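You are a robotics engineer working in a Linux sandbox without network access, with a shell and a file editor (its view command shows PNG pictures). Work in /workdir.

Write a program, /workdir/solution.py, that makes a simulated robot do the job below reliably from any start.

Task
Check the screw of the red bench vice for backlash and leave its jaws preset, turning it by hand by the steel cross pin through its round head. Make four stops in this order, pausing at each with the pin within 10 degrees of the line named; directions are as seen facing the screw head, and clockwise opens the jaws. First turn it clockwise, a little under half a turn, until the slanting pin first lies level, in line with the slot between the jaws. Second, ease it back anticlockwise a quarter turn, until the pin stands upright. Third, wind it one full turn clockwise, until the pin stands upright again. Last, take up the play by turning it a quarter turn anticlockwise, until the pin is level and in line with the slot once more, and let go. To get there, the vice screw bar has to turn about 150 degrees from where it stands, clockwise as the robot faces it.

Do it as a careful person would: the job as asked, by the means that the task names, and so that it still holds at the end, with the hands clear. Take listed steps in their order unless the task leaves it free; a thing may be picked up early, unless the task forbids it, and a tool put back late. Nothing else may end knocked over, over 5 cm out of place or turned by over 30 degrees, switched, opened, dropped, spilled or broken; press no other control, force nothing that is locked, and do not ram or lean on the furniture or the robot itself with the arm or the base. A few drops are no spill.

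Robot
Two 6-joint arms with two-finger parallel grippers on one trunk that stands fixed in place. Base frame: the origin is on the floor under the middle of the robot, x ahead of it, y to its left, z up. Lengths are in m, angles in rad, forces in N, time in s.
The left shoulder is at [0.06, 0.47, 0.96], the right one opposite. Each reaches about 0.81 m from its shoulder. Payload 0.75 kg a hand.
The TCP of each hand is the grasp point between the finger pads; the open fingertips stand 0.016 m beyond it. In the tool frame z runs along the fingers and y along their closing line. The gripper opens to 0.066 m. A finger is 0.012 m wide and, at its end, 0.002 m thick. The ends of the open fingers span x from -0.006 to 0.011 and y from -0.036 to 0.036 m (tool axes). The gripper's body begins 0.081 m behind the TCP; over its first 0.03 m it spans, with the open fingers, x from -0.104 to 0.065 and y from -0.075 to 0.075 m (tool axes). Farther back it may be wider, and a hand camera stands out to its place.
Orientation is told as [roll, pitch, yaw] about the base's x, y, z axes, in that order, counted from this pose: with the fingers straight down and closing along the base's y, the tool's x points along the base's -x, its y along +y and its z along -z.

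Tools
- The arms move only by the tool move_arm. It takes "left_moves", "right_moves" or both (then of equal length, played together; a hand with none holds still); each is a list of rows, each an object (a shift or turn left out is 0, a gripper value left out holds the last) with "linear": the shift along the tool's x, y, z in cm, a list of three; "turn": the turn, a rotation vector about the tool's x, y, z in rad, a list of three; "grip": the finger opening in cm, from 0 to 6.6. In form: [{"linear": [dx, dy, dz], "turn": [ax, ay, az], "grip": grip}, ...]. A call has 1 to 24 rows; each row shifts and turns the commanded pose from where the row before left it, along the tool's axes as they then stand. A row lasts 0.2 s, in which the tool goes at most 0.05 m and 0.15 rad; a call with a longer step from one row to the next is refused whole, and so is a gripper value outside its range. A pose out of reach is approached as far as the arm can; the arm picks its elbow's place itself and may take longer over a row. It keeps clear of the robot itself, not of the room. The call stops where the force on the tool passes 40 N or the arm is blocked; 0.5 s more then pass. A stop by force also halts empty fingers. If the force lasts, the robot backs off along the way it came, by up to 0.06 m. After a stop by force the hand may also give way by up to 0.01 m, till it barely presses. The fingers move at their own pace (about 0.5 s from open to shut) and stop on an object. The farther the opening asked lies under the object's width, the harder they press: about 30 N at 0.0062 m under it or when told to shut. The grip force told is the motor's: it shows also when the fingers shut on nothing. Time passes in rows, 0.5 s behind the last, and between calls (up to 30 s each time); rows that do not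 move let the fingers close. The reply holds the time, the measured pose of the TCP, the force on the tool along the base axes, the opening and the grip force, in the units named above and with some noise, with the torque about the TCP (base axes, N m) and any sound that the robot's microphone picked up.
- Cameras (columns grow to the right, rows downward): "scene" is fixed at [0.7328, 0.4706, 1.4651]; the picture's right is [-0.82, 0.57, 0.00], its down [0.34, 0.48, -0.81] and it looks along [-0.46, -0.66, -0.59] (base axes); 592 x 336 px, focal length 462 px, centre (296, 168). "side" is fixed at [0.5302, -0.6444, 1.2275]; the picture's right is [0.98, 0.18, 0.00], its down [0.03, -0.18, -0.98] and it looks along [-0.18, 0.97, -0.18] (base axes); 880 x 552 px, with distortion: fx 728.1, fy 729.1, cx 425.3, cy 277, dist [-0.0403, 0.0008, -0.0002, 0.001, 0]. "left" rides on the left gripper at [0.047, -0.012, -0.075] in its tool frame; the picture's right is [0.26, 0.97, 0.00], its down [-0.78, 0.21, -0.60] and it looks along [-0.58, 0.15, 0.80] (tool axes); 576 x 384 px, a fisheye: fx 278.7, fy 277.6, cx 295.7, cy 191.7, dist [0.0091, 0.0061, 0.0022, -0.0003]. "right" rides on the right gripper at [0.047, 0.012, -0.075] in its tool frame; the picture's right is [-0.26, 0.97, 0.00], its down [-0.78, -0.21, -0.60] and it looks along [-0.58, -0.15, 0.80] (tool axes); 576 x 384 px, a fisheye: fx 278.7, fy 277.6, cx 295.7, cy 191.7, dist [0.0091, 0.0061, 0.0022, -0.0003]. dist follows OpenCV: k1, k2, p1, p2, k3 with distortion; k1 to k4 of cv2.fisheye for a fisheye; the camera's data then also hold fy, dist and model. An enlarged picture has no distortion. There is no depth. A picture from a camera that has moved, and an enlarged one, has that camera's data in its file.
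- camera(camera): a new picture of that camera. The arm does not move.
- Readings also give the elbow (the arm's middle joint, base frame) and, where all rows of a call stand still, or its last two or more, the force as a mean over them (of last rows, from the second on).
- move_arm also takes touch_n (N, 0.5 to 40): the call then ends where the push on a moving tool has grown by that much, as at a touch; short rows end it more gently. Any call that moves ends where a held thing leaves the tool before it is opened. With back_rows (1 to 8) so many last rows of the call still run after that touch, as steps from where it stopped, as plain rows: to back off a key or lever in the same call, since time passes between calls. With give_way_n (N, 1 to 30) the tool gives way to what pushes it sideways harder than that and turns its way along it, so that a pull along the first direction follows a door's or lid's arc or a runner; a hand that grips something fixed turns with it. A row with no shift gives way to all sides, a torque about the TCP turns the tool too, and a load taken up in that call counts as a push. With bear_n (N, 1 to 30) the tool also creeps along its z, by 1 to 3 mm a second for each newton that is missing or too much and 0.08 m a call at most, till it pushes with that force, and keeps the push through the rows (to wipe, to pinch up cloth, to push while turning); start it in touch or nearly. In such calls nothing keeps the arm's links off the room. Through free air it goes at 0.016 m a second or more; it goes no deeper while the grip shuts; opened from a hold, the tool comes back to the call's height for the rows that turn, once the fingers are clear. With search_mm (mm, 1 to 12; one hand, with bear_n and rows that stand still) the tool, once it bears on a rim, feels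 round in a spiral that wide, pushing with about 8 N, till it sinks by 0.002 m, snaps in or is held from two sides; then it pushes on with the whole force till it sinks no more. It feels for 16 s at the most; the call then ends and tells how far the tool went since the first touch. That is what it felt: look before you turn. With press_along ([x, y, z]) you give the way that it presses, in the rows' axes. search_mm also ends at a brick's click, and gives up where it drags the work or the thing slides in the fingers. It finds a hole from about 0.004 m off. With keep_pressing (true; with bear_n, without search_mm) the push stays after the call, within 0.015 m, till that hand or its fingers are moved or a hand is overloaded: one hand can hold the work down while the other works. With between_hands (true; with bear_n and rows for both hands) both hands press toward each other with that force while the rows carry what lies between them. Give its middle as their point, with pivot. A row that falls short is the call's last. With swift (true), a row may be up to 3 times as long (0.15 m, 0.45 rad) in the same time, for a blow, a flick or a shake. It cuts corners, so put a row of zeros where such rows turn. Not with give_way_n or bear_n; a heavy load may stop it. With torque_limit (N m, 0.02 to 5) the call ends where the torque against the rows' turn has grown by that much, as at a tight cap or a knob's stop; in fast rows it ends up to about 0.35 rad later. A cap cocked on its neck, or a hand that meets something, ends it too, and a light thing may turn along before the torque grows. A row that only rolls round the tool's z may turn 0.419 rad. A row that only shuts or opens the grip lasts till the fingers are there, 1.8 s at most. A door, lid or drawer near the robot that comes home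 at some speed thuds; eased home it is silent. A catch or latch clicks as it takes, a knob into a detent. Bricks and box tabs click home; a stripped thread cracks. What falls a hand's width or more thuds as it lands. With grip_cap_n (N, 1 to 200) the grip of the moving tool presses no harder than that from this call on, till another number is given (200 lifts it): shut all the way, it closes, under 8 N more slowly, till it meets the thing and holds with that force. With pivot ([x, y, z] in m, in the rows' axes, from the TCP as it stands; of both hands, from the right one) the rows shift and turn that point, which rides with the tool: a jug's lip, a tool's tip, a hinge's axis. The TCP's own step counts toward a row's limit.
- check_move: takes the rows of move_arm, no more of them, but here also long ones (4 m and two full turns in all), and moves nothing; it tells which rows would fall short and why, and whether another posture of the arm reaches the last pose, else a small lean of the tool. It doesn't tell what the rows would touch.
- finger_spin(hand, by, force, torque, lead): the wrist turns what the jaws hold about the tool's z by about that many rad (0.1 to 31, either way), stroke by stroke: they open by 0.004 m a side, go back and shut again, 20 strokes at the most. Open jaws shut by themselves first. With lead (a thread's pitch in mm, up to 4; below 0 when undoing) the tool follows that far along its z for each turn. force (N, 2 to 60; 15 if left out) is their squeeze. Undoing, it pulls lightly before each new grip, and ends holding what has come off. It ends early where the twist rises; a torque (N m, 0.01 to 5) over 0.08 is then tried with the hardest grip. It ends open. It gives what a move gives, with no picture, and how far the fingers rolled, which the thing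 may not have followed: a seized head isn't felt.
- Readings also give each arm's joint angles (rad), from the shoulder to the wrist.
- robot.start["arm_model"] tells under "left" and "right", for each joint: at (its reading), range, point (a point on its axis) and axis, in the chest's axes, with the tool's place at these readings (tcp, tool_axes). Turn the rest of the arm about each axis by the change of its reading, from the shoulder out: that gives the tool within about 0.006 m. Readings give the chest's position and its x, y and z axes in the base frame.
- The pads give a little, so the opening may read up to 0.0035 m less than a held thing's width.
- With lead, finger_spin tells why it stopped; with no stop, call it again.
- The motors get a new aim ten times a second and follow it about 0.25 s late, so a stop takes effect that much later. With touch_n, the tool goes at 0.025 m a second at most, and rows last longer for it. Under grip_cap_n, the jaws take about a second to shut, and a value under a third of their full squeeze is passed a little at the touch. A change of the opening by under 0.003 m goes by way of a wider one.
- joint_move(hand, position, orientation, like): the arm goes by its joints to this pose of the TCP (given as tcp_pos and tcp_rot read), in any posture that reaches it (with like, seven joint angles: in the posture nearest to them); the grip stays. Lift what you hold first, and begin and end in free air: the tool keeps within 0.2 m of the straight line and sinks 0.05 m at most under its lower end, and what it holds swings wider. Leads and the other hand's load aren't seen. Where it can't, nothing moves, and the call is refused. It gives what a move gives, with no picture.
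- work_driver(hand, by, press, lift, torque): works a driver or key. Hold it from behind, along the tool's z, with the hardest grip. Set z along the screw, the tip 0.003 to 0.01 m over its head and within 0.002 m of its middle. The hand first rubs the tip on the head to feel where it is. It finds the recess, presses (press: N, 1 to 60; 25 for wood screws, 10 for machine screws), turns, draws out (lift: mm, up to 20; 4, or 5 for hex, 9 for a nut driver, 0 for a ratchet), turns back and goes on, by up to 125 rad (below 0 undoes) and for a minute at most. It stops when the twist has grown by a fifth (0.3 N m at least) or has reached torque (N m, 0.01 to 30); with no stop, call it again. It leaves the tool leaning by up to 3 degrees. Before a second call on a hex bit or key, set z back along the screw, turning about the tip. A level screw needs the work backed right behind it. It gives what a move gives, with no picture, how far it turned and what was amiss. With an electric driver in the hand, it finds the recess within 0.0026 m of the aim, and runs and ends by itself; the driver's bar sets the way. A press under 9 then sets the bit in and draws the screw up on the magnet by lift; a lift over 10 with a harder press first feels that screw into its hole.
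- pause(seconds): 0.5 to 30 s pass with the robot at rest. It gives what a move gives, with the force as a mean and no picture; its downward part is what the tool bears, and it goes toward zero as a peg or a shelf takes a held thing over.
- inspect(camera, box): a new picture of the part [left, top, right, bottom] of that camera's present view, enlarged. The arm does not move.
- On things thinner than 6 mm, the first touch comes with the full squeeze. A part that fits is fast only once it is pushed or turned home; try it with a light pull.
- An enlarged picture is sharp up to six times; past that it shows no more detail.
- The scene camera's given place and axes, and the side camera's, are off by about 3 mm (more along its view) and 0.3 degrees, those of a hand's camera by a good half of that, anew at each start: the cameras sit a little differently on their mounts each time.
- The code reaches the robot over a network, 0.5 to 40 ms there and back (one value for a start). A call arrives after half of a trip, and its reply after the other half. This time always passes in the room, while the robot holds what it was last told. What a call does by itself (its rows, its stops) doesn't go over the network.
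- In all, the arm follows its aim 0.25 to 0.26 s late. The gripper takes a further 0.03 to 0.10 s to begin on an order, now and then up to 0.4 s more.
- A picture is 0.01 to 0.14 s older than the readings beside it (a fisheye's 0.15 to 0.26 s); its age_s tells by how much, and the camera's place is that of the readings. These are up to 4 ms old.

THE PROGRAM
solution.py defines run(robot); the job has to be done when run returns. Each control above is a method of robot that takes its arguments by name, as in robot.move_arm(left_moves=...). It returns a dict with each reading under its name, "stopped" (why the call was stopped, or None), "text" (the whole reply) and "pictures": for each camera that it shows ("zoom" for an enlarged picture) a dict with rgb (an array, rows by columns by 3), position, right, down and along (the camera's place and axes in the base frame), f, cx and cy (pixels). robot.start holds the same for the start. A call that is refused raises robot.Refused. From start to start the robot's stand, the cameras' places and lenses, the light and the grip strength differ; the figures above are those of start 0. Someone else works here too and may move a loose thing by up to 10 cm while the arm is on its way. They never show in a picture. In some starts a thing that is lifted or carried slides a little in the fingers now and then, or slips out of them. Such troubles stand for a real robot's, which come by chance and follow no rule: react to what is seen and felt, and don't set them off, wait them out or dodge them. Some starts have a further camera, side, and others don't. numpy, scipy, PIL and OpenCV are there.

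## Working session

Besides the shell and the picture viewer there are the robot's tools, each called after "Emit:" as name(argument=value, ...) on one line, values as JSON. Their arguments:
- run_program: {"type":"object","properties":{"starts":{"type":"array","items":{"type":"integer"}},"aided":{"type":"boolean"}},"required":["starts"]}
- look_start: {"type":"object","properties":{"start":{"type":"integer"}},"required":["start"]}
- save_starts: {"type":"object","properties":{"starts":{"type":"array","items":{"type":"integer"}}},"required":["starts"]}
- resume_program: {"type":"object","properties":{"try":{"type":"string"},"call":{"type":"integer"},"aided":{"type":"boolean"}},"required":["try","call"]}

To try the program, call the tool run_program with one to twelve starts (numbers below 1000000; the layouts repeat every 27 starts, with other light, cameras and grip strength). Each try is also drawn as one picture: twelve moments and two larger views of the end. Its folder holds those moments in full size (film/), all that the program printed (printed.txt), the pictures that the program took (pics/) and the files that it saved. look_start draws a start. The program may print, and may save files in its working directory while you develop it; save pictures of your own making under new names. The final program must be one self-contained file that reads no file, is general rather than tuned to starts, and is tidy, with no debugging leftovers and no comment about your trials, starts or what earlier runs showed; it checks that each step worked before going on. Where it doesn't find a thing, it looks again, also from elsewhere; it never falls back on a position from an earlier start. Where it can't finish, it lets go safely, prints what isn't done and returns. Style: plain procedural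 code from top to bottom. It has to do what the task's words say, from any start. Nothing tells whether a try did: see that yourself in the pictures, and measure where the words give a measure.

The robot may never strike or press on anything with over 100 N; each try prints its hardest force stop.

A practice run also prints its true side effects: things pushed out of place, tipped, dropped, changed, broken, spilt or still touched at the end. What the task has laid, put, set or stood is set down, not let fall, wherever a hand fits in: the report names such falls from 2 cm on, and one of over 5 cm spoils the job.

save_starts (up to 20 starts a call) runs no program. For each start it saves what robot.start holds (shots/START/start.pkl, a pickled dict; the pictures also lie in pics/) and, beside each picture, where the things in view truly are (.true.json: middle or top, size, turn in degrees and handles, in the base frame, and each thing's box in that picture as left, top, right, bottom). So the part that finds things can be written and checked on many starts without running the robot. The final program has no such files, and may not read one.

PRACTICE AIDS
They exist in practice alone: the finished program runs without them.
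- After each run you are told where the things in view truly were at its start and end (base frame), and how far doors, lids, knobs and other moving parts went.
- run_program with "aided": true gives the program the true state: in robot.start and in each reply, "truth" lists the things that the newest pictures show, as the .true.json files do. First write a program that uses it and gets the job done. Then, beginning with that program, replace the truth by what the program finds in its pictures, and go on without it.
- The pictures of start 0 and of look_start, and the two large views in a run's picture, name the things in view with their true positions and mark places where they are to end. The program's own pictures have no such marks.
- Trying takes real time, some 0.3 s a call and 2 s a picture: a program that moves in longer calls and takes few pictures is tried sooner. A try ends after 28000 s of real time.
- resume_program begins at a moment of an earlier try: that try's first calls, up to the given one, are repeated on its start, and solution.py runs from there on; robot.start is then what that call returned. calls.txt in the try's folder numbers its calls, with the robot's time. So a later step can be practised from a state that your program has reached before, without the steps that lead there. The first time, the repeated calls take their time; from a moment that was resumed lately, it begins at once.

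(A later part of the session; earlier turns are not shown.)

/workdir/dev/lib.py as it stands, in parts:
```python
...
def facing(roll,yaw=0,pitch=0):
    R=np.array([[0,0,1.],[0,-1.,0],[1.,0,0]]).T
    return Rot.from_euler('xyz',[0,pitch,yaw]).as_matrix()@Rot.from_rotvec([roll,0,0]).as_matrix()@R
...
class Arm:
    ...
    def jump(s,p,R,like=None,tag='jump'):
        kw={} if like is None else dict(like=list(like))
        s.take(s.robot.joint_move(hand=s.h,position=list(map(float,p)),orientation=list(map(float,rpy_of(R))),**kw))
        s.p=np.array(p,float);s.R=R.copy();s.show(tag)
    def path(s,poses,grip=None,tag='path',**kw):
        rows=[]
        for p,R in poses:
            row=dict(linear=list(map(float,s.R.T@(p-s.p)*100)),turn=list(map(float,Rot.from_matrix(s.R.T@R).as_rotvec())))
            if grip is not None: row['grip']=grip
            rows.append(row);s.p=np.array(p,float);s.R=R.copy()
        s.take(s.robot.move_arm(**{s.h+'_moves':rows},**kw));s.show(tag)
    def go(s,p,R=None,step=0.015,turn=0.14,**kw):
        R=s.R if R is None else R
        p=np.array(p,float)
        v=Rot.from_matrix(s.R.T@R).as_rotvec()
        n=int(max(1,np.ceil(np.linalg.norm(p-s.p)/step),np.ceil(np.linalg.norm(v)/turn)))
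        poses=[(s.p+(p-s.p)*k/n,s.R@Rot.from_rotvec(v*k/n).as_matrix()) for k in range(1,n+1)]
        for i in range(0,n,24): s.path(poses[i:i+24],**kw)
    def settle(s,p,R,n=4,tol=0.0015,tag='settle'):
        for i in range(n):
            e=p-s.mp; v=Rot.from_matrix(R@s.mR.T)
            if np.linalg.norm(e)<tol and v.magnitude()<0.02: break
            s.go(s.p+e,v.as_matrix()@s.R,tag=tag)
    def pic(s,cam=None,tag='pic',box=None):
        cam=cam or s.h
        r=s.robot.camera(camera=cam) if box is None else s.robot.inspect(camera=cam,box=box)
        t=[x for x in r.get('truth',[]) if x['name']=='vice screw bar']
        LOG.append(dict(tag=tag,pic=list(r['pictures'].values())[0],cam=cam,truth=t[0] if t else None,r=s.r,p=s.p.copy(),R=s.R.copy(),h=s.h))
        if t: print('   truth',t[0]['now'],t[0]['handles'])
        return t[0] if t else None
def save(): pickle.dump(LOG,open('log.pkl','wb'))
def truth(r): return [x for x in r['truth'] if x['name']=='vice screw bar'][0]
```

Emit:
run_program(starts=[0], aided=true)

```text
start 0: the program ran to its end; ended at 72 s after 88 calls; force stops 0; side effects: none; picture: runs/004_start0/film.png
truly, at the start (base frame, m): vice screw bar middle [0.578, 0.03, 0.946], turned to 1470.0 degrees (shut 0.0, open 200.0); vice jaw middle [0.653, 0.03, 0.97], slid to 0.0245 (shut 0.0, open 0.08)
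truly, at the end (base frame, m): vice screw bar middle [0.578, 0.03, 0.946], turned to 1470.0 degrees (shut 0.0, open 200.0); vice jaw middle [0.653, 0.03, 0.97], slid to 0.0245 (shut 0.0, open 0.08); gauge power button middle [0.743, -0.215, 0.964], slid to -0.0 (shut 0.0, open 0.002); length gauge middle [0.768, -0.333, 0.95], turned -90.0 degrees
truly, parts that move: vice screw bar turns from 0 (shut) to 200 (open) degrees: 1470 at the start, 1470 to 1470 on the way, 1470 at the end; vice jaw slides from 0 (shut) to 80 (open) mm: 24.5 at the start, 24.5 to 24.5 on the way, 24.5 at the end; gauge power button slides from 0 (shut) to 2 (open) mm: -0 at the start, -0 to -0 on the way, -0 at the end
.8 -107.9   64.7 -139.1] F [7.2, -12.2, -8.9] T [-0.02, -0.19, 0.15] gap 0.0659 0.0 
   truth 1470.0 [[0.576, 0.03, 0.946]]
roll45 t 53.5 cmd [0.4977 0.0291 0.9794] err mm [ -0.7   1.7 -23.2] rot [2.5 1.6 0.1] q [  61.3   44.3    0.    81.7 -108.7   66.   -94.5] F [-4.1, 9.1, -1.6] T [0.01, 0.17, -0.29] gap 0.0659 0.0 
   truth 1470.0 [[0.576, 0.03, 0.946]]
roll0 t 55.3 cmd [0.4977 0.0291 0.9794] err mm [  0.6   2.8 -14.4] rot [ 1.6  1.2 -0.1] q [  61.4   44.3    0.    80.4 -108.    67.4  -50. ] F [-6.1, 13.7, 2.9] T [0.07, 0.14, -0.23] gap 0.0659 0.0 
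   truth 1470.0 [[0.576, 0.03, 0.946]]
roll-45 t 57.2 cmd [0.4977 0.0291 0.9794] err mm [  0.2   3.4 -11.8] rot [1.5 1.  0. ] q [  61.7   44.6    0.    79.  -106.    68.2   -6.8] F [-8.1, 16.5, 3.4] T [0.09, -0.1, -0.02] gap 0.0659 0.0 
   truth 1470.0 [[0.576, 0.03, 0.946]]
roll-90 t 58.9 cmd [0.4977 0.0291 0.9794] err mm [  0.9   3.3 -12. ] rot [1.8 0.8 0.3] q [  61.8   44.6    0.    77.9 -103.8   68.1   36.2] F [-8.9, 16.0, 2.8] T [0.1, -0.21, 0.13] gap 0.0659 0.1 
   truth 1470.0 [[0.576, 0.03, 0.946]]
roll-135 t 60.7 cmd [0.4977 0.0291 0.9794] err mm [  0.3   0.5 -17.2] rot [1.6 1.  0.2] q [  61.9   44.6    0.    77.9 -102.8   66.6   80.9] F [5.5, -12.2, -2.7] T [-0.02, -0.08, 0.36] gap 0.0659 0.2 
   truth 1470.0 [[0.576, 0.03, 0.946]]
roll-180 t 62.4 cmd [0.4977 0.0291 0.9794] err mm [ -0.5  -0.3 -26.9] rot [2.4 1.4 0.2] q [  61.7   44.6    0.    79.2 -103.4   65.   126.6] F [7.2, -16.2, -6.2] T [-0.01, -0.06, 0.28] gap 0.0659 0.1 
   truth 1470.0 [[0.576, 0.03, 0.946]]
roll-225 t 64.2 cmd [0.4977 0.0291 0.9794] err mm [ -0.7  -0.8 -28.4] rot [2.3 1.6 0.1] q [  61.5   44.2    0.    80.8 -105.5   64.   173.5] F [8.8, -18.1, -6.6] T [-0.02, 0.09, 0.07] gap 0.0659 0.1 
   truth 1470.0 [[0.576, 0.03, 0.946]]
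roll-180 t 65.9 cmd [0.4977 0.0291 0.9794] err mm [  0.    2.6 -27.7] rot [1.8 1.6 0.1] q [  61.5   44.1    0.    80.1 -103.6   64.6  127.6] F [-1.9, 6.7, -4.8] T [-0.02, 0.15, -0.34] gap 0.0659 0.0 
   truth 1470.0 [[0.576, 0.03, 0.946]]
roll-90 t 68.9 cmd [0.4977 0.0291 0.9794] err mm [  0.6   3.1 -10.5] rot [0.2 1.  0.2] q [  61.8   44.3    0.    78.  -103.6   67.8   37.5] F [-2.9, 5.8, 3.4] T [-0.06, 0.03, 0.21] gap 0.0659 0.0 
   truth 1470.0 [[0.576, 0.03, 0.946]]
roll0 t 71.8 cmd [0.4977 0.0291 0.9794] err mm [ -0.7  -0.4 -12.8] rot [0.6 0.8 0.3] q [  61.8   44.8    0.    79.4 -107.7   68.   -49.7] F [3.2, -8.7, 0.0] T [-0.05, -0.15, 0.26] gap 0.0659 0.1 
   truth 1470.0 [[0.576, 0.03, 0.946]]
```

```bash
cd /workdir; cut -c1-175 runs/004_start0/printed.txt | head -70; python3 - <<'E'
import pickle,numpy as np,cv2
L=pickle.load(open('runs/004_start0/log.pkl','rb'))
ims=[x['pic']['rgb'] for x in L if 'pic' in x][:12]
M=np.vstack([np.hstack(ims[i:i+3]) for i in range(0,12,3)])
cv2.imwrite('my/m.png',M[:,:,::-1])
E
```

```text
solution.py:56: UserWarning: Gimbal lock detected. Setting third angle to zero since it is not possible to uniquely determine all angles.
  A.jump(p0,facing(0),like=[0.9,0.5,0,1.4,-2.0,1.0,-0.8])
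jump t 2.9 cmd [0.496 0.03  0.946] err mm [ 1.4  2.1 -4.6] rot [-0.3  0.3  0.5] q [  61.6   46.7    0.    80.1 -107.4   67.8  -49.5] F [1.7, -4.0, 4.8] T [-0.03, -0.11, 0.33] 
ax0 t 3.6 cmd [0.5   0.03  0.946] err mm [-2.4  1.5 -7.6] rot [0.5 0.6 0.1] q [  61.6   46.9    0.    80.1 -107.5   67.4  -50.1] F [-7.5, 10.6, 5.3] T [-0.03, -0.14, 0.24] gap
ax0 t 4.3 cmd [0.504 0.03  0.946] err mm [-2.2  2.8 -9.6] rot [0.6 0.9 0.2] q [  61.1   47.2    0.    79.7 -107.5   66.9  -50.3] F [-9.5, 16.0, 5.3] T [-0.1, -0.11, 0.33] gap 
ax0 t 5.1 cmd [0.508 0.03  0.946] err mm [-2.7  2.9 -9.9] rot [0.7 1.  0.2] q [  60.7   47.5    0.    79.2 -107.7   66.4  -50.5] F [-10.1, 16.8, 5.5] T [-0.09, -0.12, 0.32] ga
ax0 t 5.8 cmd [0.512 0.03  0.946] err mm [ -2.    2.9 -10.2] rot [0.7 1.  0.3] q [  60.2   48.     0.    78.3 -107.8   66.   -50.9] F [-11.0, 16.2, 4.3] T [-0.09, -0.14, 0.33]
ax0 t 6.5 cmd [0.508 0.03  0.946] err mm [  1.5   1.8 -10.5] rot [0.6 0.9 0.1] q [  60.3   48.     0.    78.2 -107.8   66.   -50.9] F [1.1, 0.3, 2.0] T [0.02, 0.24, -0.29] gap
ax0 t 7.2 cmd [0.504 0.03  0.946] err mm [  1.3   0.  -11.1] rot [0.7 0.8 0. ] q [  60.8   48.     0.    78.5 -107.7   66.5  -50.7] F [5.2, -8.4, 0.6] T [0.05, 0.18, -0.33] ga
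ax0 t 8.0 cmd [0.5   0.03  0.946] err mm [  0.9   0.2 -14.5] rot [1.1 0.9 0. ] q [  61.3   48.     0.    79.2 -107.6   66.9  -50.5] F [6.5, -9.1, -0.1] T [0.06, 0.17, -0.32] g
ax0 t 8.7 cmd [0.496 0.03  0.946] err mm [  1.4   0.3 -17. ] rot [1.3 1.1 0. ] q [  61.6   48.     0.    79.7 -107.5   67.3  -50.3] F [7.4, -11.0, -3.2] T [0.09, 0.15, -0.38] 
ax0 t 9.4 cmd [0.492 0.03  0.946] err mm [  1.3   0.8 -20.9] rot [1.7 1.3 0. ] q [  62.    48.     0.    80.5 -107.3   67.7  -50. ] F [9.1, -13.9, -5.4] T [0.08, 0.16, -0.34] 
ax0 t 10.1 cmd [0.488 0.03  0.946] err mm [  1.2   0.7 -23.4] rot [ 1.9  1.4 -0. ] q [  62.4   48.     0.    81.1 -107.1   68.1  -49.9] F [8.9, -14.6, -5.7] T [0.02, 0.16, -0.
ax0 t 10.9 cmd [0.484 0.03  0.946] err mm [  1.2   0.9 -26.2] rot [2.1 1.5 0. ] q [  62.8   48.     0.    81.7 -107.    68.4  -49.6] F [10.2, -16.7, -8.3] T [0.07, 0.17, -0.34
ax0 t 11.6 cmd [0.48  0.03  0.946] err mm [  0.8   1.  -28.7] rot [ 2.3  1.6 -0. ] q [  63.3   48.     0.    82.3 -106.8   68.9  -49.3] F [10.2, -17.6, -9.5] T [0.04, 0.17, -0
ax0 t 12.3 cmd [0.484 0.03  0.946] err mm [ -2.2   2.1 -28.6] rot [2.3 1.6 0.2] q [  63.1   47.9    0.    82.3 -106.8   68.9  -49.4] F [-1.2, 0.1, -7.0] T [-0.02, -0.18, 0.32]
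ax0 t 13.0 cmd [0.488 0.03  0.946] err mm [ -3.1   3.2 -28. ] rot [2.3 1.7 0.2] q [  62.7   47.9    0.    82.1 -106.8   68.5  -49.5] F [-4.0, 6.6, -4.9] T [-0.09, -0.12, 0.29]
ax0 t 13.8 cmd [0.492 0.03  0.946] err mm [ -3.2   2.5 -24.6] rot [2.  1.6 0.2] q [  62.4   47.9    0.    81.4 -107.    68.1  -49.8] F [-5.7, 8.4, -2.6] T [-0.07, -0.1, 0.32] 
ax0 t 14.5 cmd [0.496 0.03  0.946] err mm [ -2.8   2.8 -21.6] rot [1.8 1.5 0.2] q [  61.9   47.9    0.    80.8 -107.1   67.7  -50. ] F [-7.6, 9.9, -0.5] T [-0.08, -0.11, 0.32]
ax1 t 15.2 cmd [0.496 0.034 0.946] err mm [ -1.6   0.  -22.3] rot [1.7 1.3 0.2] q [  61.7   47.9    0.    81.1 -107.6   67.7  -49.6] F [6.4, -14.4, -5.2] T [-0.02, -0.03, 0.21
ax1 t 15.9 cmd [0.496 0.038 0.946] err mm [ -1.5   0.5 -27.7] rot [2.1 1.6 0.1] q [  61.5   47.9    0.    82.3 -108.    67.6  -48.9] F [8.4, -17.8, -9.0] T [0.0, -0.06, 0.18] 
ax1 t 16.7 cmd [0.496 0.042 0.946] err mm [ -2.1   0.4 -28.9] rot [2.2 1.7 0.1] q [  61.3   47.4    0.    83.5 -108.3   67.6  -48.2] F [9.0, -18.4, -9.5] T [-0.03, 0.03, 0.11]
ax1 t 17.4 cmd [0.496 0.046 0.946] err mm [ -2.    0.5 -28.5] rot [ 2.2  1.7 -0. ] q [  61.1   46.8    0.    84.6 -108.7   67.6  -47.5] F [8.4, -17.3, -9.9] T [-0.01, 0.05, 0.
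ax1 t 18.1 cmd [0.496 0.042 0.946] err mm [ -1.8   4.1 -27.5] rot [2.4 1.7 0.1] q [  61.1   46.8    0.    84.5 -108.7   67.6  -47.9] F [-3.1, 5.3, -5.0] T [0.0, -0.16, 0.04] g
ax1 t 18.8 cmd [0.496 0.038 0.946] err mm [ -0.3   4.9 -21.7] rot [1.9 1.3 0.3] q [  61.1   46.7    0.    83.4 -108.3   67.6  -48.5] F [-4.8, 10.3, -1.9] T [0.01, -0.24, 0.13]
ax1 t 19.6 cmd [0.496 0.034 0.946] err mm [ -0.7   4.8 -16.7] rot [1.4 1.1 0.2] q [  61.4   46.7    0.    82.3 -108.    67.6  -49.1] F [-7.2, 12.9, 0.7] T [0.0, -0.2, 0.08] ga
ax1 t 20.3 cmd [0.496 0.03  0.946] err mm [ -0.2   4.4 -10.2] rot [0.9 0.8 0.3] q [  61.6   46.7    0.    81.1 -107.6   67.6  -49.8] F [-8.2, 16.1, 4.1] T [0.02, -0.21, 0.09] 
ax1 t 21.0 cmd [0.496 0.026 0.946] err mm [-0.3  4.1 -9.8] rot [0.8 0.8 0.2] q [  61.9   47.3    0.    79.8 -107.1   67.6  -50.5] F [-8.1, 17.4, 5.1] T [0.0, -0.17, 0.06] gap 
ax1 t 21.7 cmd [0.496 0.022 0.946] err mm [ 0.1  3.9 -9.7] rot [0.8 0.8 0.3] q [  62.    47.9    0.    78.5 -106.7   67.6  -51.3] F [-9.6, 17.4, 6.1] T [0.03, -0.21, 0.14] gap
ax1 t 22.5 cmd [0.496 0.018 0.946] err mm [ 0.1  4.3 -9.5] rot [0.8 0.7 0.3] q [  62.2   48.4    0.    77.3 -106.3   67.6  -52.1] F [-9.7, 16.0, 5.2] T [-0.01, -0.26, 0.17] ga
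ax1 t 23.3 cmd [0.496 0.014 0.946] err mm [ 0.4  3.4 -9.5] rot [0.9 0.7 0.3] q [  62.5   49.2    0.    75.8 -105.9   67.6  -52.9] F [-8.5, 18.1, 5.1] T [0.05, -0.29, 0.17] gap
ax1 t 24.0 cmd [0.496 0.018 0.946] err mm [ -0.2  -0.  -11.1] rot [0.6 0.7 0.2] q [  62.5   49.2    0.    76.1 -106.    67.6  -52.4] F [3.5, -9.0, 1.4] T [-0.04, -0.02, 0.21] 
ax1 t 24.7 cmd [0.496 0.022 0.946] err mm [ -1.5  -0.3 -18.5] rot [1.4 1.2 0.1] q [  62.4   49.2    0.    77.5 -106.3   67.6  -51.7] F [5.8, -13.4, -3.8] T [-0.03, 0.02, 0.15]
ax1 t 25.5 cmd [0.496 0.026 0.946] err mm [ -1.4  -0.1 -24.2] rot [1.8 1.4 0.2] q [  62.2   49.2    0.    78.6 -106.7   67.6  -51. ] F [7.6, -16.2, -6.3] T [-0.03, 0.01, 0.15]
ax1 t 26.2 cmd [0.496 0.03  0.946] err mm [ -1.9  -0.1 -29.5] rot [2.2 1.7 0.1] q [  62.    49.1    0.    79.9 -107.1   67.6  -50.3] F [8.9, -18.0, -9.5] T [0.0, 0.04, 0.08] g
ax2 t 26.9 cmd [0.496 0.03  0.95 ] err mm [ -1.5   0.3 -28.7] rot [2.  1.5 0. ] q [  61.9   48.6    0.    80.  -107.2   67.6  -50.4] F [9.6, -17.5, -9.2] T [-0.01, -0.16, 0.14
ax2 t 27.6 cmd [0.496 0.03  0.954] err mm [ -1.6   0.4 -28.2] rot [2.1 1.4 0.1] q [  61.9   48.1    0.    80.1 -107.1   67.5  -50.8] F [9.7, -18.1, -9.7] T [0.01, -0.29, 0.2] 
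ax2 t 28.4 cmd [0.496 0.03  0.958] err mm [ -1.3   0.1 -30.6] rot [2.3 1.5 0.1] q [  61.9   47.9    0.    80.1 -106.9   67.3  -51.4] F [4.5, -10.3, -9.1] T [0.03, -0.3, 0.18] 
ax2 t 29.1 cmd [0.496 0.03  0.962] err mm [ -1.2   0.4 -28.9] rot [2.2 1.5 0.2] q [  61.9   47.2    0.    80.1 -106.7   67.2  -51.8] F [7.3, -14.4, -9.6] T [0.02, -0.34, 0.22]
ax2 t 29.8 cmd [0.496 0.03  0.958] err mm [ -1.2   0.5 -24.8] rot [2.  1.5 0.2] q [  61.9   47.2    0.    80.1 -106.7   67.2  -51.7] F [7.0, -12.5, -5.7] T [0.01, -0.03, 0.11]
ax2 t 30.5 cmd [0.496 0.03  0.954] err mm [ -1.2   0.4 -20.6] rot [1.6 1.4 0.1] q [  61.9   47.2    0.    80.2 -106.8   67.2  -51.2] F [4.6, -9.5, -3.9] T [-0.03, 0.16, 0.0] g
ax2 t 31.3 cmd [0.496 0.03  0.95 ] err mm [ -1.1  -0.  -16. ] rot [1.2 1.3 0.1] q [  61.9   47.2    0.    80.2 -106.9   67.2  -50.7] F [2.7, -5.7, -0.6] T [-0.03, 0.31, -0.17]
ax2 t 32.0 cmd [0.496 0.03  0.946] err mm [ -1.1  -0.  -11.5] rot [ 0.9  1.1 -0. ] q [  61.9   47.2    0.    80.2 -107.1   67.3  -50.4] F [-0.3, 1.2, 2.4] T [-0.05, 0.33, -0.2
ax2 t 32.7 cmd [0.496 0.03  0.942] err mm [-1.1 -0.2 -6.8] rot [0.5 0.9 0. ] q [  61.9   47.2    0.    80.2 -107.4   67.4  -49.8] F [-0.6, -0.2, 4.6] T [-0.02, 0.32, -0.18] ga
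ax2 t 33.4 cmd [0.496 0.03  0.938] err mm [-1.3 -0.1 -7.2] rot [0.5 0.8 0. ] q [  61.9   47.7    0.    80.2 -107.5   67.5  -49.4] F [-3.1, 4.1, 4.8] T [-0.01, 0.36, -0.2] gap 
ax2 t 34.2 cmd [0.496 0.03  0.934] err mm [-1.3  0.5 -8. ] rot [0.6 0.9 0. ] q [  61.9   48.2    0.    80.2 -107.6   67.7  -49. ] F [-3.0, 6.9, 4.9] T [-0.01, 0.33, -0.21] gap
ax2 t 34.9 cmd [0.496 0.03  0.93 ] err mm [-1.4  0.6 -7.1] rot [0.5 0.9 0. ] q [  61.9   48.6    0.    80.2 -107.8   67.8  -48.5] F [-2.5, 3.3, 6.2] T [-0.02, 0.38, -0.22] gap
ax2 t 35.6 cmd [0.496 0.03  0.934] err mm [ -1.3   0.6 -11.1] rot [0.6 0.9 0. ] q [  61.9   48.6    0.    80.2 -107.8   67.8  -48.6] F [-0.8, 1.1, 2.2] T [-0.04, 0.13, -0.14] 
ax2 t 36.3 cmd [0.496 0.03  0.938] err mm [ -1.3   0.7 -15.2] rot [ 0.9  0.9 -0. ] q [  61.9   48.6    0.    80.2 -107.8   67.8  -48.9] F [1.7, -3.0, -1.1] T [0.0, -0.1, -0.06
ax2 t 37.1 cmd [0.496 0.03  0.942] err mm [ -1.3   1.  -19.6] rot [1.4 1.  0.1] q [  61.9   48.6    0.    80.2 -107.7   67.8  -49.5] F [-0.2, 0.3, -1.5] T [0.01, -0.27, 0.2] g
ax2 t 37.8 cmd [0.496 0.03  0.946] err mm [ -1.3   1.1 -24.2] rot [1.9 1.3 0.1] q [  61.8   48.6    0.    80.2 -107.5   67.7  -50. ] F [1.5, -5.2, -6.2] T [0.02, -0.28, 0.15] 
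roll t 38.5 cmd [0.496 0.03  0.946] err mm [ -1.3   1.4 -24.4] rot [1.6 1.4 0.1] q [  61.8   48.5    0.    80.2 -107.4   67.6  -51.8] F [6.8, -13.5, -7.5] T [0.04, -0.25, 0.12
roll t 39.2 cmd [0.496 0.03  0.946] err mm [ -1.3   1.4 -24.2] rot [1.9 1.3 0.1] q [  61.8   48.5    0.    80.2 -107.4   67.6  -54. ] F [2.4, -4.5, -5.4] T [0.0, -0.04, 0.02] 
roll t 40.0 cmd [0.496 0.03  0.946] err mm [ -1.2   1.6 -24.3] rot [1.7 1.4 0.2] q [  61.8   48.5    0.    80.2 -107.3   67.6  -55.9] F [1.2, -4.9, -4.4] T [0.0, -0.21, 0.15] 
roll t 40.7 cmd [0.496 0.03  0.946] err mm [ -1.    1.5 -24.1] rot [1.9 1.4 0.2] q [  61.8   48.5    0.    80.2 -107.3   67.6  -58.1] F [0.4, -0.9, -4.1] T [0.0, -0.03, -0.09]
roll t 41.4 cmd [0.496 0.03  0.946] err mm [ -1.    1.4 -23.9] rot [1.9 1.4 0.3] q [  61.8   48.5    0.    80.2 -107.3   67.6  -56.2] F [1.6, -1.0, -4.2] T [0.02, 0.08, -0.07]
roll t 42.1 cmd [0.496 0.03  0.946] err mm [ -1.    1.4 -23.7] rot [2.4 1.4 0.2] q [  61.8   48.5    0.    80.2 -107.3   67.6  -54.8] F [1.0, -1.4, -3.8] T [0.08, -0.11, -0.03
roll t 42.9 cmd [0.496 0.03  0.946] err mm [ -0.9   1.5 -23.7] rot [2.3 1.4 0.2] q [  61.8   48.5    0.    80.2 -107.2   67.6  -52.7] F [0.0, -1.9, -3.8] T [-0.04, 0.09, -0.05
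roll t 43.6 cmd [0.496 0.03  0.946] err mm [ -1.    1.7 -23.6] rot [2.3 1.4 0.2] q [  61.8   48.4    0.    80.2 -107.2   67.6  -50.7] F [1.1, -1.2, -3.8] T [0.07, 0.06, -0.09]
roll t 44.3 cmd [0.496 0.03  0.946] err mm [ -1.    1.6 -23.4] rot [2.4 1.3 0.2] q [  61.8   48.4    0.    80.2 -107.2   67.6  -48.7] F [1.5, -1.5, -2.9] T [0.0, 0.1, -0.05] g
roll t 45.0 cmd [0.496 0.03  0.946] err mm [ -1.    1.6 -23.2] rot [2.4 1.4 0.3] q [  61.8   48.4    0.    80.2 -107.2   67.6  -46.7] F [0.8, -1.0, -4.2] T [0.02, 0.1, -0.1] g
path t 45.8 cmd [0.496 0.03  0.946] err mm [ -0.9   0.4 -22.4] rot [ 1.3  1.2 -0.1] q [  61.8   48.4    0.    80.2 -107.6   67.5  -49.6] F [2.7, -5.2, -3.8] T [-0.02, 0.02, -0
settle t 46.7 cmd [0.4969 0.0296 0.9684] err mm [ -1.5   0.7 -31.1] rot [ 2.6  1.9 -0. ] q [  61.8   47.     0.    80.2 -107.4   67.5  -50.7] F [4.0, -8.5, -7.2] T [-0.07, 0.1
settle t 47.4 cmd [0.4975 0.0293 0.9771] err mm [ -1.7   0.9 -33.4] rot [3. 2. 0.] q [  61.8   46.5    0.    80.2 -107.7   67.6  -50.4] F [1.7, -4.3, -7.4] T [-0.04, 0.19, -0.
settle t 48.2 cmd [0.4977 0.0291 0.9794] err mm [ -1.3   1.  -33.5] rot [3.1 2.1 0. ] q [  61.7   46.3    0.    80.1 -107.7   67.6  -50.2] F [0.7, -1.6, -8.4] T [-0.03, 0.07, 
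   truth 1470.0 [[0.576, 0.03, 0.946]]
roll45 t 50.0 cmd [0.4977 0.0291 0.9794] err mm [ -0.3  -0.8 -28.3] rot [1.9 1.5 0.2] q [  61.5   45.4    0.    80.8 -108.7   66.2  -93.7] F [9.0, -18.1, -8.9] T [0.02, -0.25,
   truth 1470.0 [[0.576, 0.03, 0.946]]
roll90 t 51.7 cmd [0.4977 0.0291 0.9794] err mm [ -1.3  -0.1 -29. ] rot [1.9 1.6 0.1] q [  61.4   44.4    0.    81.8 -107.9   64.7 -139.1] F [7.2, -12.2, -8.9] T [-0.02, -0.19
   truth 1470.0 [[0.576, 0.03, 0.946]]
```

View /workdir/my/m.png

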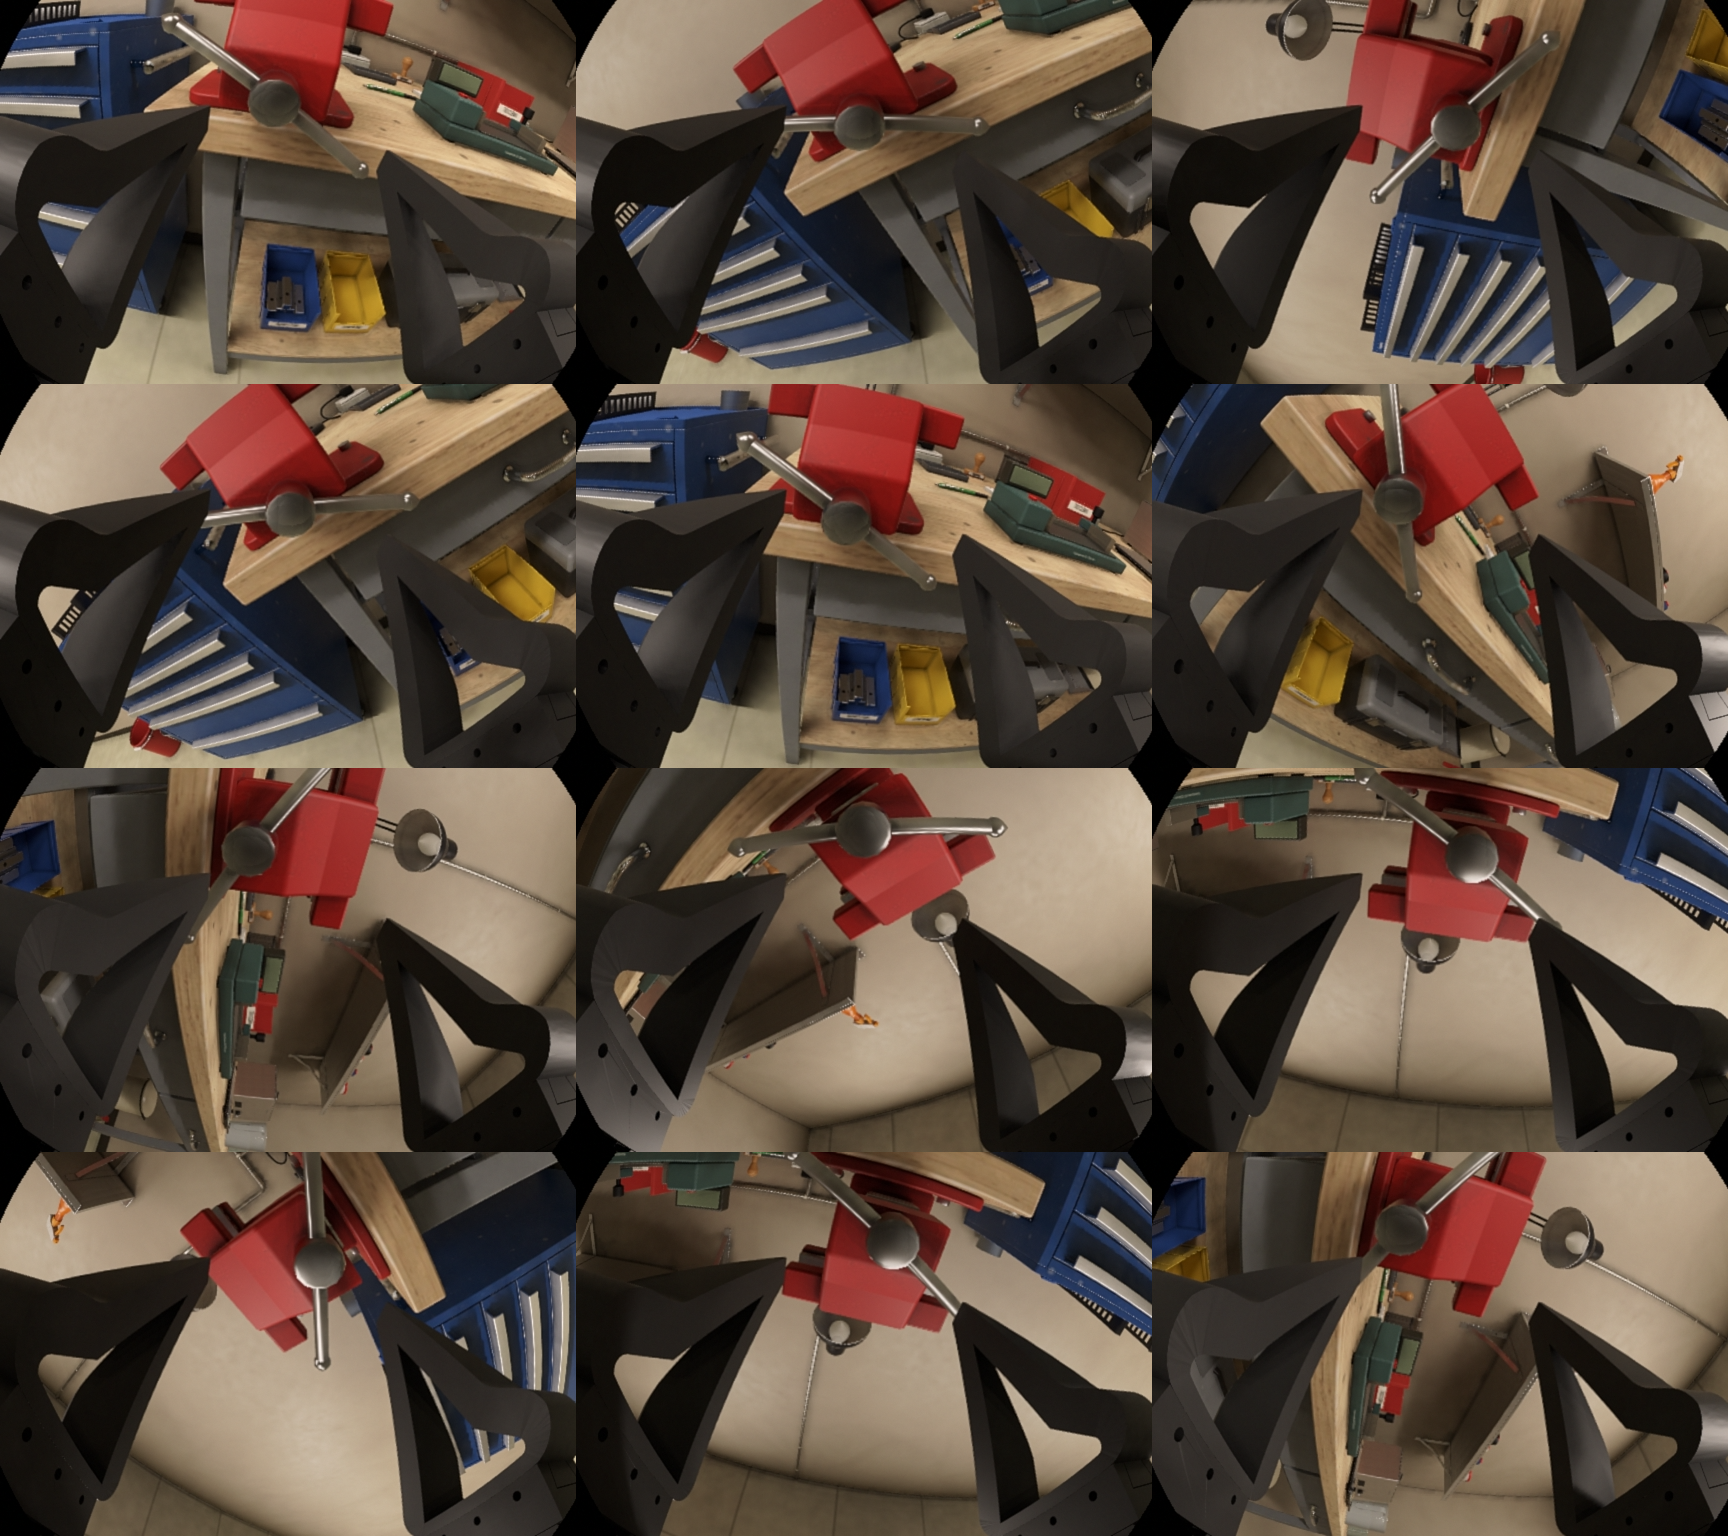

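```bash
cd /workdir; cat > dev/e2.py <<'E'
X=np.array([1.,0,0])
def u(a): return np.array([0,np.cos(np.radians(a)),np.sin(np.radians(a))])
def hold(c,a,r,d): return c+r*u(a)-d*X, facing(np.radians(a-90))
def run(robot):
    T=truth(robot.start); c=np.array(T['handles'][0]); h='left' if c[1]>0 else 'right'
    A=Arm(robot,h); r=0.042
    A.jump(c+[-0.08,0,0],facing(0),like=[0.9,0.5,0,1.4,-2.0,1.0,-0.8])
    a=30
    p,R=hold(c,a,r,0.05)
    A.go(p,R); A.settle(p,R); A.pic()
    p,R=hold(c,a,r,0.004)
    A.go(A.p+0.046*X); A.settle(p,R); A.pic(); A.pic('side',box=[480,300,780,550])
    A.go(A.p,grip=0,tag='close'); A.pic(); A.pic('side',box=[480,300,780,550])
    def crank(a0,a1):
        n=int(np.ceil(abs(a1-a0)/7.5))
        op=A.p-hold(c,a0,r,0.004)[0]; oR=Rot.from_matrix(A.R@hold(c,a0,r,0.004)[1].T).as_matrix()
        poses=[]
        for k in range(1,n+1):
            p,R=hold(c,a0+(a1-a0)*k/n,r,0.004); poses.append((p+op,oR@R))
        A.path(poses,tag='crank%d'%a1)
        d=A.mp-c; print('   read angle pos',np.degrees(np.arctan2(d[2],d[1])),'r',np.hypot(d[1],d[2]),'x',d[0],'roll',np.degrees(np.arctan2(A.mR[2,0],A.mR[1,0])))
        A.pic('side',box=[480,300,780,550])
    for a1 in (60,90,120,150,180):
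        crank(a,a1); a=a1
    A.go(A.p,grip=6.6,tag='open'); A.pic()
    A.go(A.p,grip=0,tag='close'); A.pic()
    for a1 in (170,160,90,0,-90,90):
        crank(a,a1); a=a1
    A.go(A.p,grip=6.6,tag='open'); A.pic()
    A.go(A.p-0.06*X); A.pic()
    save()
E
cat dev/lib.py dev/e2.py > solution.py
```

```text
(no output)
```

Emit:
run_program(starts=[0], aided=true)

```text
start 0: the program ran to its end; ended at 37 s after 42 calls; force stops 3, the hardest at 40 N; side effects: none; picture: runs/005_start0/film.png
truly, at the start (base frame, m): vice screw bar middle [0.578, 0.03, 0.946], turned to 1470.0 degrees (shut 0.0, open 200.0); vice jaw middle [0.653, 0.03, 0.97], slid to 0.0245 (shut 0.0, open 0.08)
truly, at the end (base frame, m): vice screw bar middle [0.578, 0.03, 0.946], turned to 1516.1 degrees (shut 0.0, open 200.0); vice jaw middle [0.652, 0.03, 0.97], slid to 0.0253 (shut 0.0, open 0.08); gauge power button middle [0.743, -0.215, 0.964], slid to -0.0 (shut 0.0, open 0.002); length gauge middle [0.768, -0.333, 0.95], turned -90.0 degrees
truly, parts that move: vice screw bar turns from 0 (shut) to 200 (open) degrees: 1470 at the start, 1336.7 to 1590 on the way, 1516.1 at the end; vice jaw slides from 0 (shut) to 80 (open) mm: 24.5 at the start, 22.3 to 26.5 on the way, 25.3 at the end; gauge power button slides from 0 (shut) to 2 (open) mm: -0 at the start, -0 to -0 on the way, -0 at the end; left bench drawer slides from 0 (shut) to 415 (open) mm: 0 at the start, 0 to 0 on the way, 0 at the end
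2475035353282861 x 9.999999999998899e-05 roll 135.96074504253318
   truth 1580.0 [[0.575, 0.03, 0.946]]
crank160 t 20.8 cmd [ 0.5745 -0.0111  0.972 ] err mm [ 1.9 28.2 -4. ] rot [-33.5   1.6   1.9] q [  55.4   55.1    0.    56.8 -102.4   59.6 -100.8] F [10.6, -19.7, -1.2] T [0.29, 0.08, 0.05] gap 0.0073 30.3 
   read angle pos 120.38580929367943 r 0.025503137061938103 x 0.00040000000000006697 roll 125.75370534433736
   truth 1569.7 [[0.575, 0.03, 0.946]]
crank90 t 23.1 cmd [0.5745 0.0283 0.9996] err mm [  2.2  19.7 -24.6] rot [-16.7   2.1   0.6] q [  53.2   48.     0.    69.3 -107.7   57.8  -40.5] F [-5.5, 11.7, 0.1] T [-0.3, -0.32, 0.34] gap 0.0074 30.4 stopped in row 9 (left hand): the force on the tool passed its limit at 40 N (the readings are from after the stop); the commanded pose is now the measured one
   read angle pos 58.17255342332692 r 0.03413209633175205 x 0.0007000000000000339 roll 72.61046086608623
   truth 1515.7 [[0.576, 0.03, 0.946]]
crank0 t 26.0 cmd [0.5745 0.0703 0.9576] err mm [  3.3   3.7 -21.6] rot [-14.5   1.   -0.2] q [  51.2   48.9    0.    77.3 -115.6   59.6   58.5] F [6.9, 1.5, 6.0] T [0.15, 0.44, -0.33] gap 0.0073 30.2 
   read angle pos -12.804266065286626 r 0.04512205669071388 x 0.0018000000000000238 roll -15.18345589179952
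   truth 1428.6 [[0.577, 0.03, 0.946]]
crank-90 t 29.0 cmd [0.5745 0.0283 0.9156] err mm [ 5.6  3.1 -7.1] rot [-16.1   0.6   1.5] q [  54.2   59.8    0.    60.7 -109.3   61.2  142.3] F [-16.6, 25.5, 10.8] T [-0.03, 0.03, -0.19] gap 0.0073 29.3 
   read angle pos -87.8619505178742 r 0.03752612423365886 x 0.0040999999999999925 roll -106.75682925491539
   truth 1336.7 [[0.579, 0.03, 0.946]]
crank90 t 34.4 cmd [0.5745 0.0283 0.9996] err mm [  2.1  19.9 -23.8] rot [-16.7   2.1   0.1] q [  53.1   47.7    0.    69.9 -108.2   57.4  -40. ] F [-7.6, 15.1, 1.8] T [-0.23, 0.17, -0.39] gap 0.0074 30.5 
   read angle pos 58.58599120788895 r 0.03491819010200848 x 0.0006000000000000449 roll 72.61603563449775
   truth 1515.9 [[0.576, 0.03, 0.946]]
open t 35.5 cmd [0.5745 0.0283 0.9996] err mm [  2.6  21.1 -21. ] rot [-15.7   1.8   0.9] q [  53.1   47.7    0.    69.3 -107.6   58.1  -41.7] F [-8.2, 12.6, 1.7] T [-0.07, 0.25, -0.28] gap 0.0661 0.1 
   truth 1516.1 [[0.576, 0.03, 0.946]]
path t 37.0 cmd [0.5145 0.0283 0.9996] err mm [  4.7  18.4 -35.1] rot [-14.1   2.1   0.7] q [  58.6   43.6    0.    80.4 -107.4   64.3  -37.4] F [11.7, -17.3, -8.0] T [0.1, 0.14, -0.33] gap 0.0661 0.0 
   truth 1516.1 [[0.576, 0.03, 0.946]]
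```

```bash
cd /workdir; cat runs/005_start0/printed.txt | head -60; cat > sheet.py <<'E'
import pickle,numpy as np,cv2,sys
L=pickle.load(open(sys.argv[1]+'/log.pkl','rb'))
P=[x for x in L if 'pic' in x]
a,b=(int(sys.argv[2]),int(sys.argv[3])) if len(sys.argv)>2 else (0,12)
ims=[]
for i,x in list(enumerate(P))[a:b]:
    im=x['pic']['rgb'];s=min(576/im.shape[1],384/im.shape[0]);im=cv2.resize(im,None,fx=s,fy=s,interpolation=cv2.INTER_AREA)
    o=np.zeros((384,576,3),np.uint8);o[:im.shape[0],:im.shape[1]]=im
    cv2.putText(o,'%d %s'%(i,x['truth']['now'] if x['truth'] else ''),(5,375),0,0.7,(255,255,0),2);ims.append(o)
while len(ims)%3: ims.append(np.zeros_like(ims[0]))
M=np.vstack([np.hstack(ims[i:i+3]) for i in range(0,len(ims),3)])
cv2.imwrite('my/m.png',M[:,:,::-1])
E
python3 sheet.py runs/005_start0 0 12
```

```text
solution.py:58: UserWarning: Gimbal lock detected. Setting third angle to zero since it is not possible to uniquely determine all angles.
  A.jump(c+[-0.08,0,0],facing(0),like=[0.9,0.5,0,1.4,-2.0,1.0,-0.8])
jump t 2.9 cmd [0.496 0.03  0.946] err mm [ 1.   1.8 -4.8] rot [-0.1  0.2  0.4] q [  61.7   46.8    0.    80.1 -107.5   67.9  -49.6] F [1.7, -4.3, 4.8] T [-0.03, -0.11, 0.33] gap 0.0659 0.1 
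path t 5.0 cmd [0.526  0.0664 0.967 ] err mm [ -0.7   0.  -28.5] rot [2.3 1.7 0.2] q [  56.7   44.1    0.    85.1 -111.    63.9   11.3] F [9.3, -16.5, -8.0] T [-0.02, -0.01, 0.2] gap 0.0659 0.0 
settle t 5.9 cmd [0.5267 0.0663 0.9955] err mm [ -0.3  -0.2 -31.7] rot [2.6 2.  0.1] q [  56.5   41.6    0.    85.3 -111.4   63.5   11.6] F [5.9, -7.9, -7.4] T [-0.02, 0.15, -0.16] gap 0.0659 0.0 
settle t 6.7 cmd [0.5263 0.0666 0.9987] err mm [ -0.1  -0.8 -31.8] rot [ 2.5  2.2 -0.1] q [  56.5   41.3    0.    85.3 -111.5   63.5   11.7] F [6.1, -8.7, -7.1] T [-0.04, 0.22, -0.08] gap 0.0659 0.2 
   truth 1470.0 [[0.576, 0.03, 0.946]]
path t 8.0 cmd [0.5723 0.0666 0.9987] err mm [ -2.5   1.7 -11.6] rot [0.7 1.2 0.1] q [  52.3   43.4    0.    77.2 -112.3   58.8    9. ] F [-13.2, 14.5, 3.3] T [-0.09, -0.09, 0.32] gap 0.0659 0.2 
settle t 8.9 cmd [0.5745 0.0647 0.9786] err mm [ -2.8   0.7 -10.8] rot [ 0.6  1.  -0.1] q [  52.3   45.7    0.    76.4 -112.6   58.8    8.6] F [-13.3, 15.1, 4.4] T [-0.04, 0.0, 0.08] gap 0.0659 0.2 
   truth 1470.0 [[0.576, 0.03, 0.946]]
   truth 1470.0 [[0.576, 0.03, 0.946]]
close t 10.1 cmd [0.5745 0.0647 0.9786] err mm [ -0.1   4.6 -16.4] rot [1.2 1.6 0.5] q [  52.    46.1    0.    76.3 -112.1   58.8    8.1] F [-13.2, 17.6, 2.2] T [0.15, 0.06, -0.2] gap 0.0093 30.4 
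   truth 1474.5 [[0.576, 0.03, 0.946]]
   truth 1474.5 [[0.576, 0.03, 0.946]]
crank60 t 11.5 cmd [0.5745 0.0493 0.994 ] err mm [ -0.2   5.8 -19.9] rot [1.1 1.7 0.5] q [  52.9   46.8    0.    72.2 -109.4   58.3  -26. ] F [-19.0, 22.3, 1.1] T [0.12, -0.22, 0.12] gap 0.0092 30.5 
   read angle pos 48.22754676884758 r 0.03767784494898827 x -0.0016999999999999238 roll 60.39103288352086
   truth 1504.2 [[0.576, 0.03, 0.946]]
crank90 t 12.8 cmd [0.5745 0.0283 0.9996] err mm [  1.7   8.  -21.8] rot [1.3 1.9 1. ] q [  54.1   49.9    0.    65.3 -105.8   58.3  -61.2] F [-18.6, 23.7, 0.6] T [-0.03, -0.09, 0.4] gap 0.0076 30.2 
   read angle pos 78.79405249259746 r 0.032418050527445404 x 0.000200000000000089 roll 90.58212895494353
   truth 1534.4 [[0.575, 0.03, 0.946]]
crank120 t 14.0 cmd [0.5745 0.0073 0.994 ] err mm [  1.9  20.5 -18.2] rot [-15.7   1.5   1.3] q [  54.7   51.9    0.    61.8 -104.7   59.   -76. ] F [7.7, -15.2, 0.5] T [0.28, 0.27, -0.16] gap 0.0077 29.9 stopped in row 4 (left hand): the force on the tool passed its limit at 40 N (the readings are from after the stop); the commanded pose is now the measured one
   read angle pos 94.22223020614268 r 0.02988109770406708 x 0.00040000000000006697 roll 103.60251228366839
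   truth 1547.8 [[0.575, 0.03, 0.946]]
crank150 t 15.4 cmd [ 0.5745 -0.0081  0.9786] err mm [  1.3  21.3 -11.5] rot [-17.5   2.2   1.4] q [  55.6   55.4    0.    56.2 -102.2   59.  -107.3] F [-21.8, 29.2, 2.0] T [0.06, -0.15, -0.37] gap 0.0075 29.8 
   read angle pos 128.52710257474422 r 0.02697128102259884 x -0.00019999999999997797 roll 131.78116130037836
   truth 1575.4 [[0.575, 0.03, 0.946]]
crank180 t 16.6 cmd [ 0.5745 -0.0137  0.9576] err mm [ 1.5 21.3  2.2] rot [-33.7   1.7   1.9] q [  56.    57.6    0.    53.1 -101.4   59.8 -122.2] F [12.8, -21.1, -1.5] T [0.28, 0.11, 0.23] gap 0.0075 29.5 stopped in row 4 (left hand): the force on the tool passed its limit at 40 N (the readings are from after the stop); the commanded pose is now the measured one
   read angle pos 148.36396400137235 r 0.026309694030908094 x 0.0 roll 145.6500868307573
   truth 1589.6 [[0.575, 0.03, 0.946]]
open t 17.7 cmd [ 0.5745 -0.0137  0.9576] err mm [ 0.9 21.3 -0.9] rot [-35.    1.8   1.7] q [  56.    57.6    0.    53.8 -101.8   59.6 -120.2] F [11.1, -16.8, -1.4] T [-0.03, -0.01, 0.37] gap 0.0657 0.1 
   truth 1589.5 [[0.575, 0.03, 0.946]]
close t 18.9 cmd [ 0.5745 -0.0137  0.9576] err mm [ 1.6 22.7  1. ] rot [-33.7   1.8   1.9] q [  55.9   57.4    0.    53.8 -101.6   59.7 -121.6] F [-3.4, 1.2, -0.1] T [0.32, 0.03, -0.36] gap 0.0074 30.1 
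   truth 1590.0 [[0.574, 0.03, 0.946]]
crank170 t 19.8 cmd [ 0.5745 -0.013   0.9649] err mm [ 1.6 25.7 -1.2] rot [-33.3   1.5   1.9] q [  55.7   56.4    0.    55.  -102.1   59.8 -111.6] F [12.6, -20.7, -2.9] T [0.25, -0.05, 0.46] gap 0.0073 29.9 
   read angle pos 134.3452195977322 r 0.02475035353282861 x 9.999999999998899e-05 roll 135.96074504253318
   truth 1580.0 [[0.575, 0.03, 0.946]]
crank160 t 20.8 cmd [ 0.5745 -0.0111  0.972 ] err mm [ 1.9 28.2 -4. ] rot [-33.5   1.6   1.9] q [  55.4   55.1    0.    56.8 -102.4   59.6 -100.8] F [10.6, -19.7, -1.2] T [0.29, 0.08, 0.05] gap 0.0073 30.3 
   read angle pos 120.38580929367943 r 0.025503137061938103 x 0.00040000000000006697 roll 125.75370534433736
   truth 1569.7 [[0.575, 0.03, 0.946]]
crank90 t 23.1 cmd [0.5745 0.0283 0.9996] err mm [  2.2  19.7 -24.6] rot [-16.7   2.1   0.6] q [  53.2   48.     0.    69.3 -107.7   57.8  -40.5] F [-5.5, 11.7, 0.1] T [-0.3, -0.32, 0.34] gap 0.0074 30.4 stopped in row 9 (left hand): the force on the tool passed its limit at 40 N (the readings are from after the stop); the commanded pose is now the measured one
   read angle pos 58.17255342332692 r 0.03413209633175205 x 0.0007000000000000339 roll 72.61046086608623
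   truth 1515.7 [[0.576, 0.03, 0.946]]
crank0 t 26.0 cmd [0.5745 0.0703 0.9576] err mm [  3.3   3.7 -21.6] rot [-14.5   1.   -0.2] q [  51.2   48.9    0.    77.3 -115.6   59.6   58.5] F [6.9, 1.5, 6.0] T [0.15, 0.44, -0.33] gap 0.0073 30.2 
   read angle pos -12.804266065286626 r 0.04512205669071388 x 0.0018000000000000238 roll -15.18345589179952
   truth 1428.6 [[0.577, 0.03, 0.946]]
crank-90 t 29.0 cmd [0.5745 0.0283 0.9156] err mm [ 5.6  3.1 -7.1] rot [-16.1   0.6   1.5] q [  54.2   59.8    0.    60.7 -109.3   61.2  142.3] F [-16.6, 25.5, 10.8] T [-0.03, 0.03, -0.19] gap 0.0073 29.3 
   read angle pos -87.8619505178742 r 0.03752612423365886 x 0.0040999999999999925 roll -106.75682925491539
   truth 1336.7 [[0.579, 0.03, 0.946]]
crank90 t 34.4 cmd [0.5745 0.0283 0.9996] err mm [  2.1  19.9 -23.8] rot [-16.7   2.1   0.1] q [  53.1   47.7    0.    69.9 -108.2   57.4  -40. ] F [-7.6, 15.1, 1.8] T [-0.23, 0.17, -0.39] gap 0.0074 30.5 
   read angle pos 58.58599120788895 r 0.03491819010200848 x 0.0006000000000000449 roll 72.61603563449775
   truth 1515.9 [[0.576, 0.03, 0.946]]
open t 35.5 cmd [0.5745 0.0283 0.9996] err mm [  2.6  21.1 -21. ] rot [-15.7   1.8   0.9] q [  53.1   47.7    0.    69.3 -107.6   58.1  -41.7] F [-8.2, 12.6, 1.7] T [-0.07, 0.25, -0.28] gap 0.0661 0.1 
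   truth 1516.1 [[0.576, 0.03, 0.946]]
path t 37.0 cmd [0.5145 0.0283 0.9996] err mm [  4.7  18.4 -35.1] rot [-14.1   2.1   0.7] q [  58.6   43.6    0.    80.4 -107.4   64.3  -37.4] F [11.7, -17.3, -8.0] T [0.1, 0.14, -0.33] gap 0.0661 0.0 
   truth 1516.1 [[0.576, 0.03, 0.946]]
```

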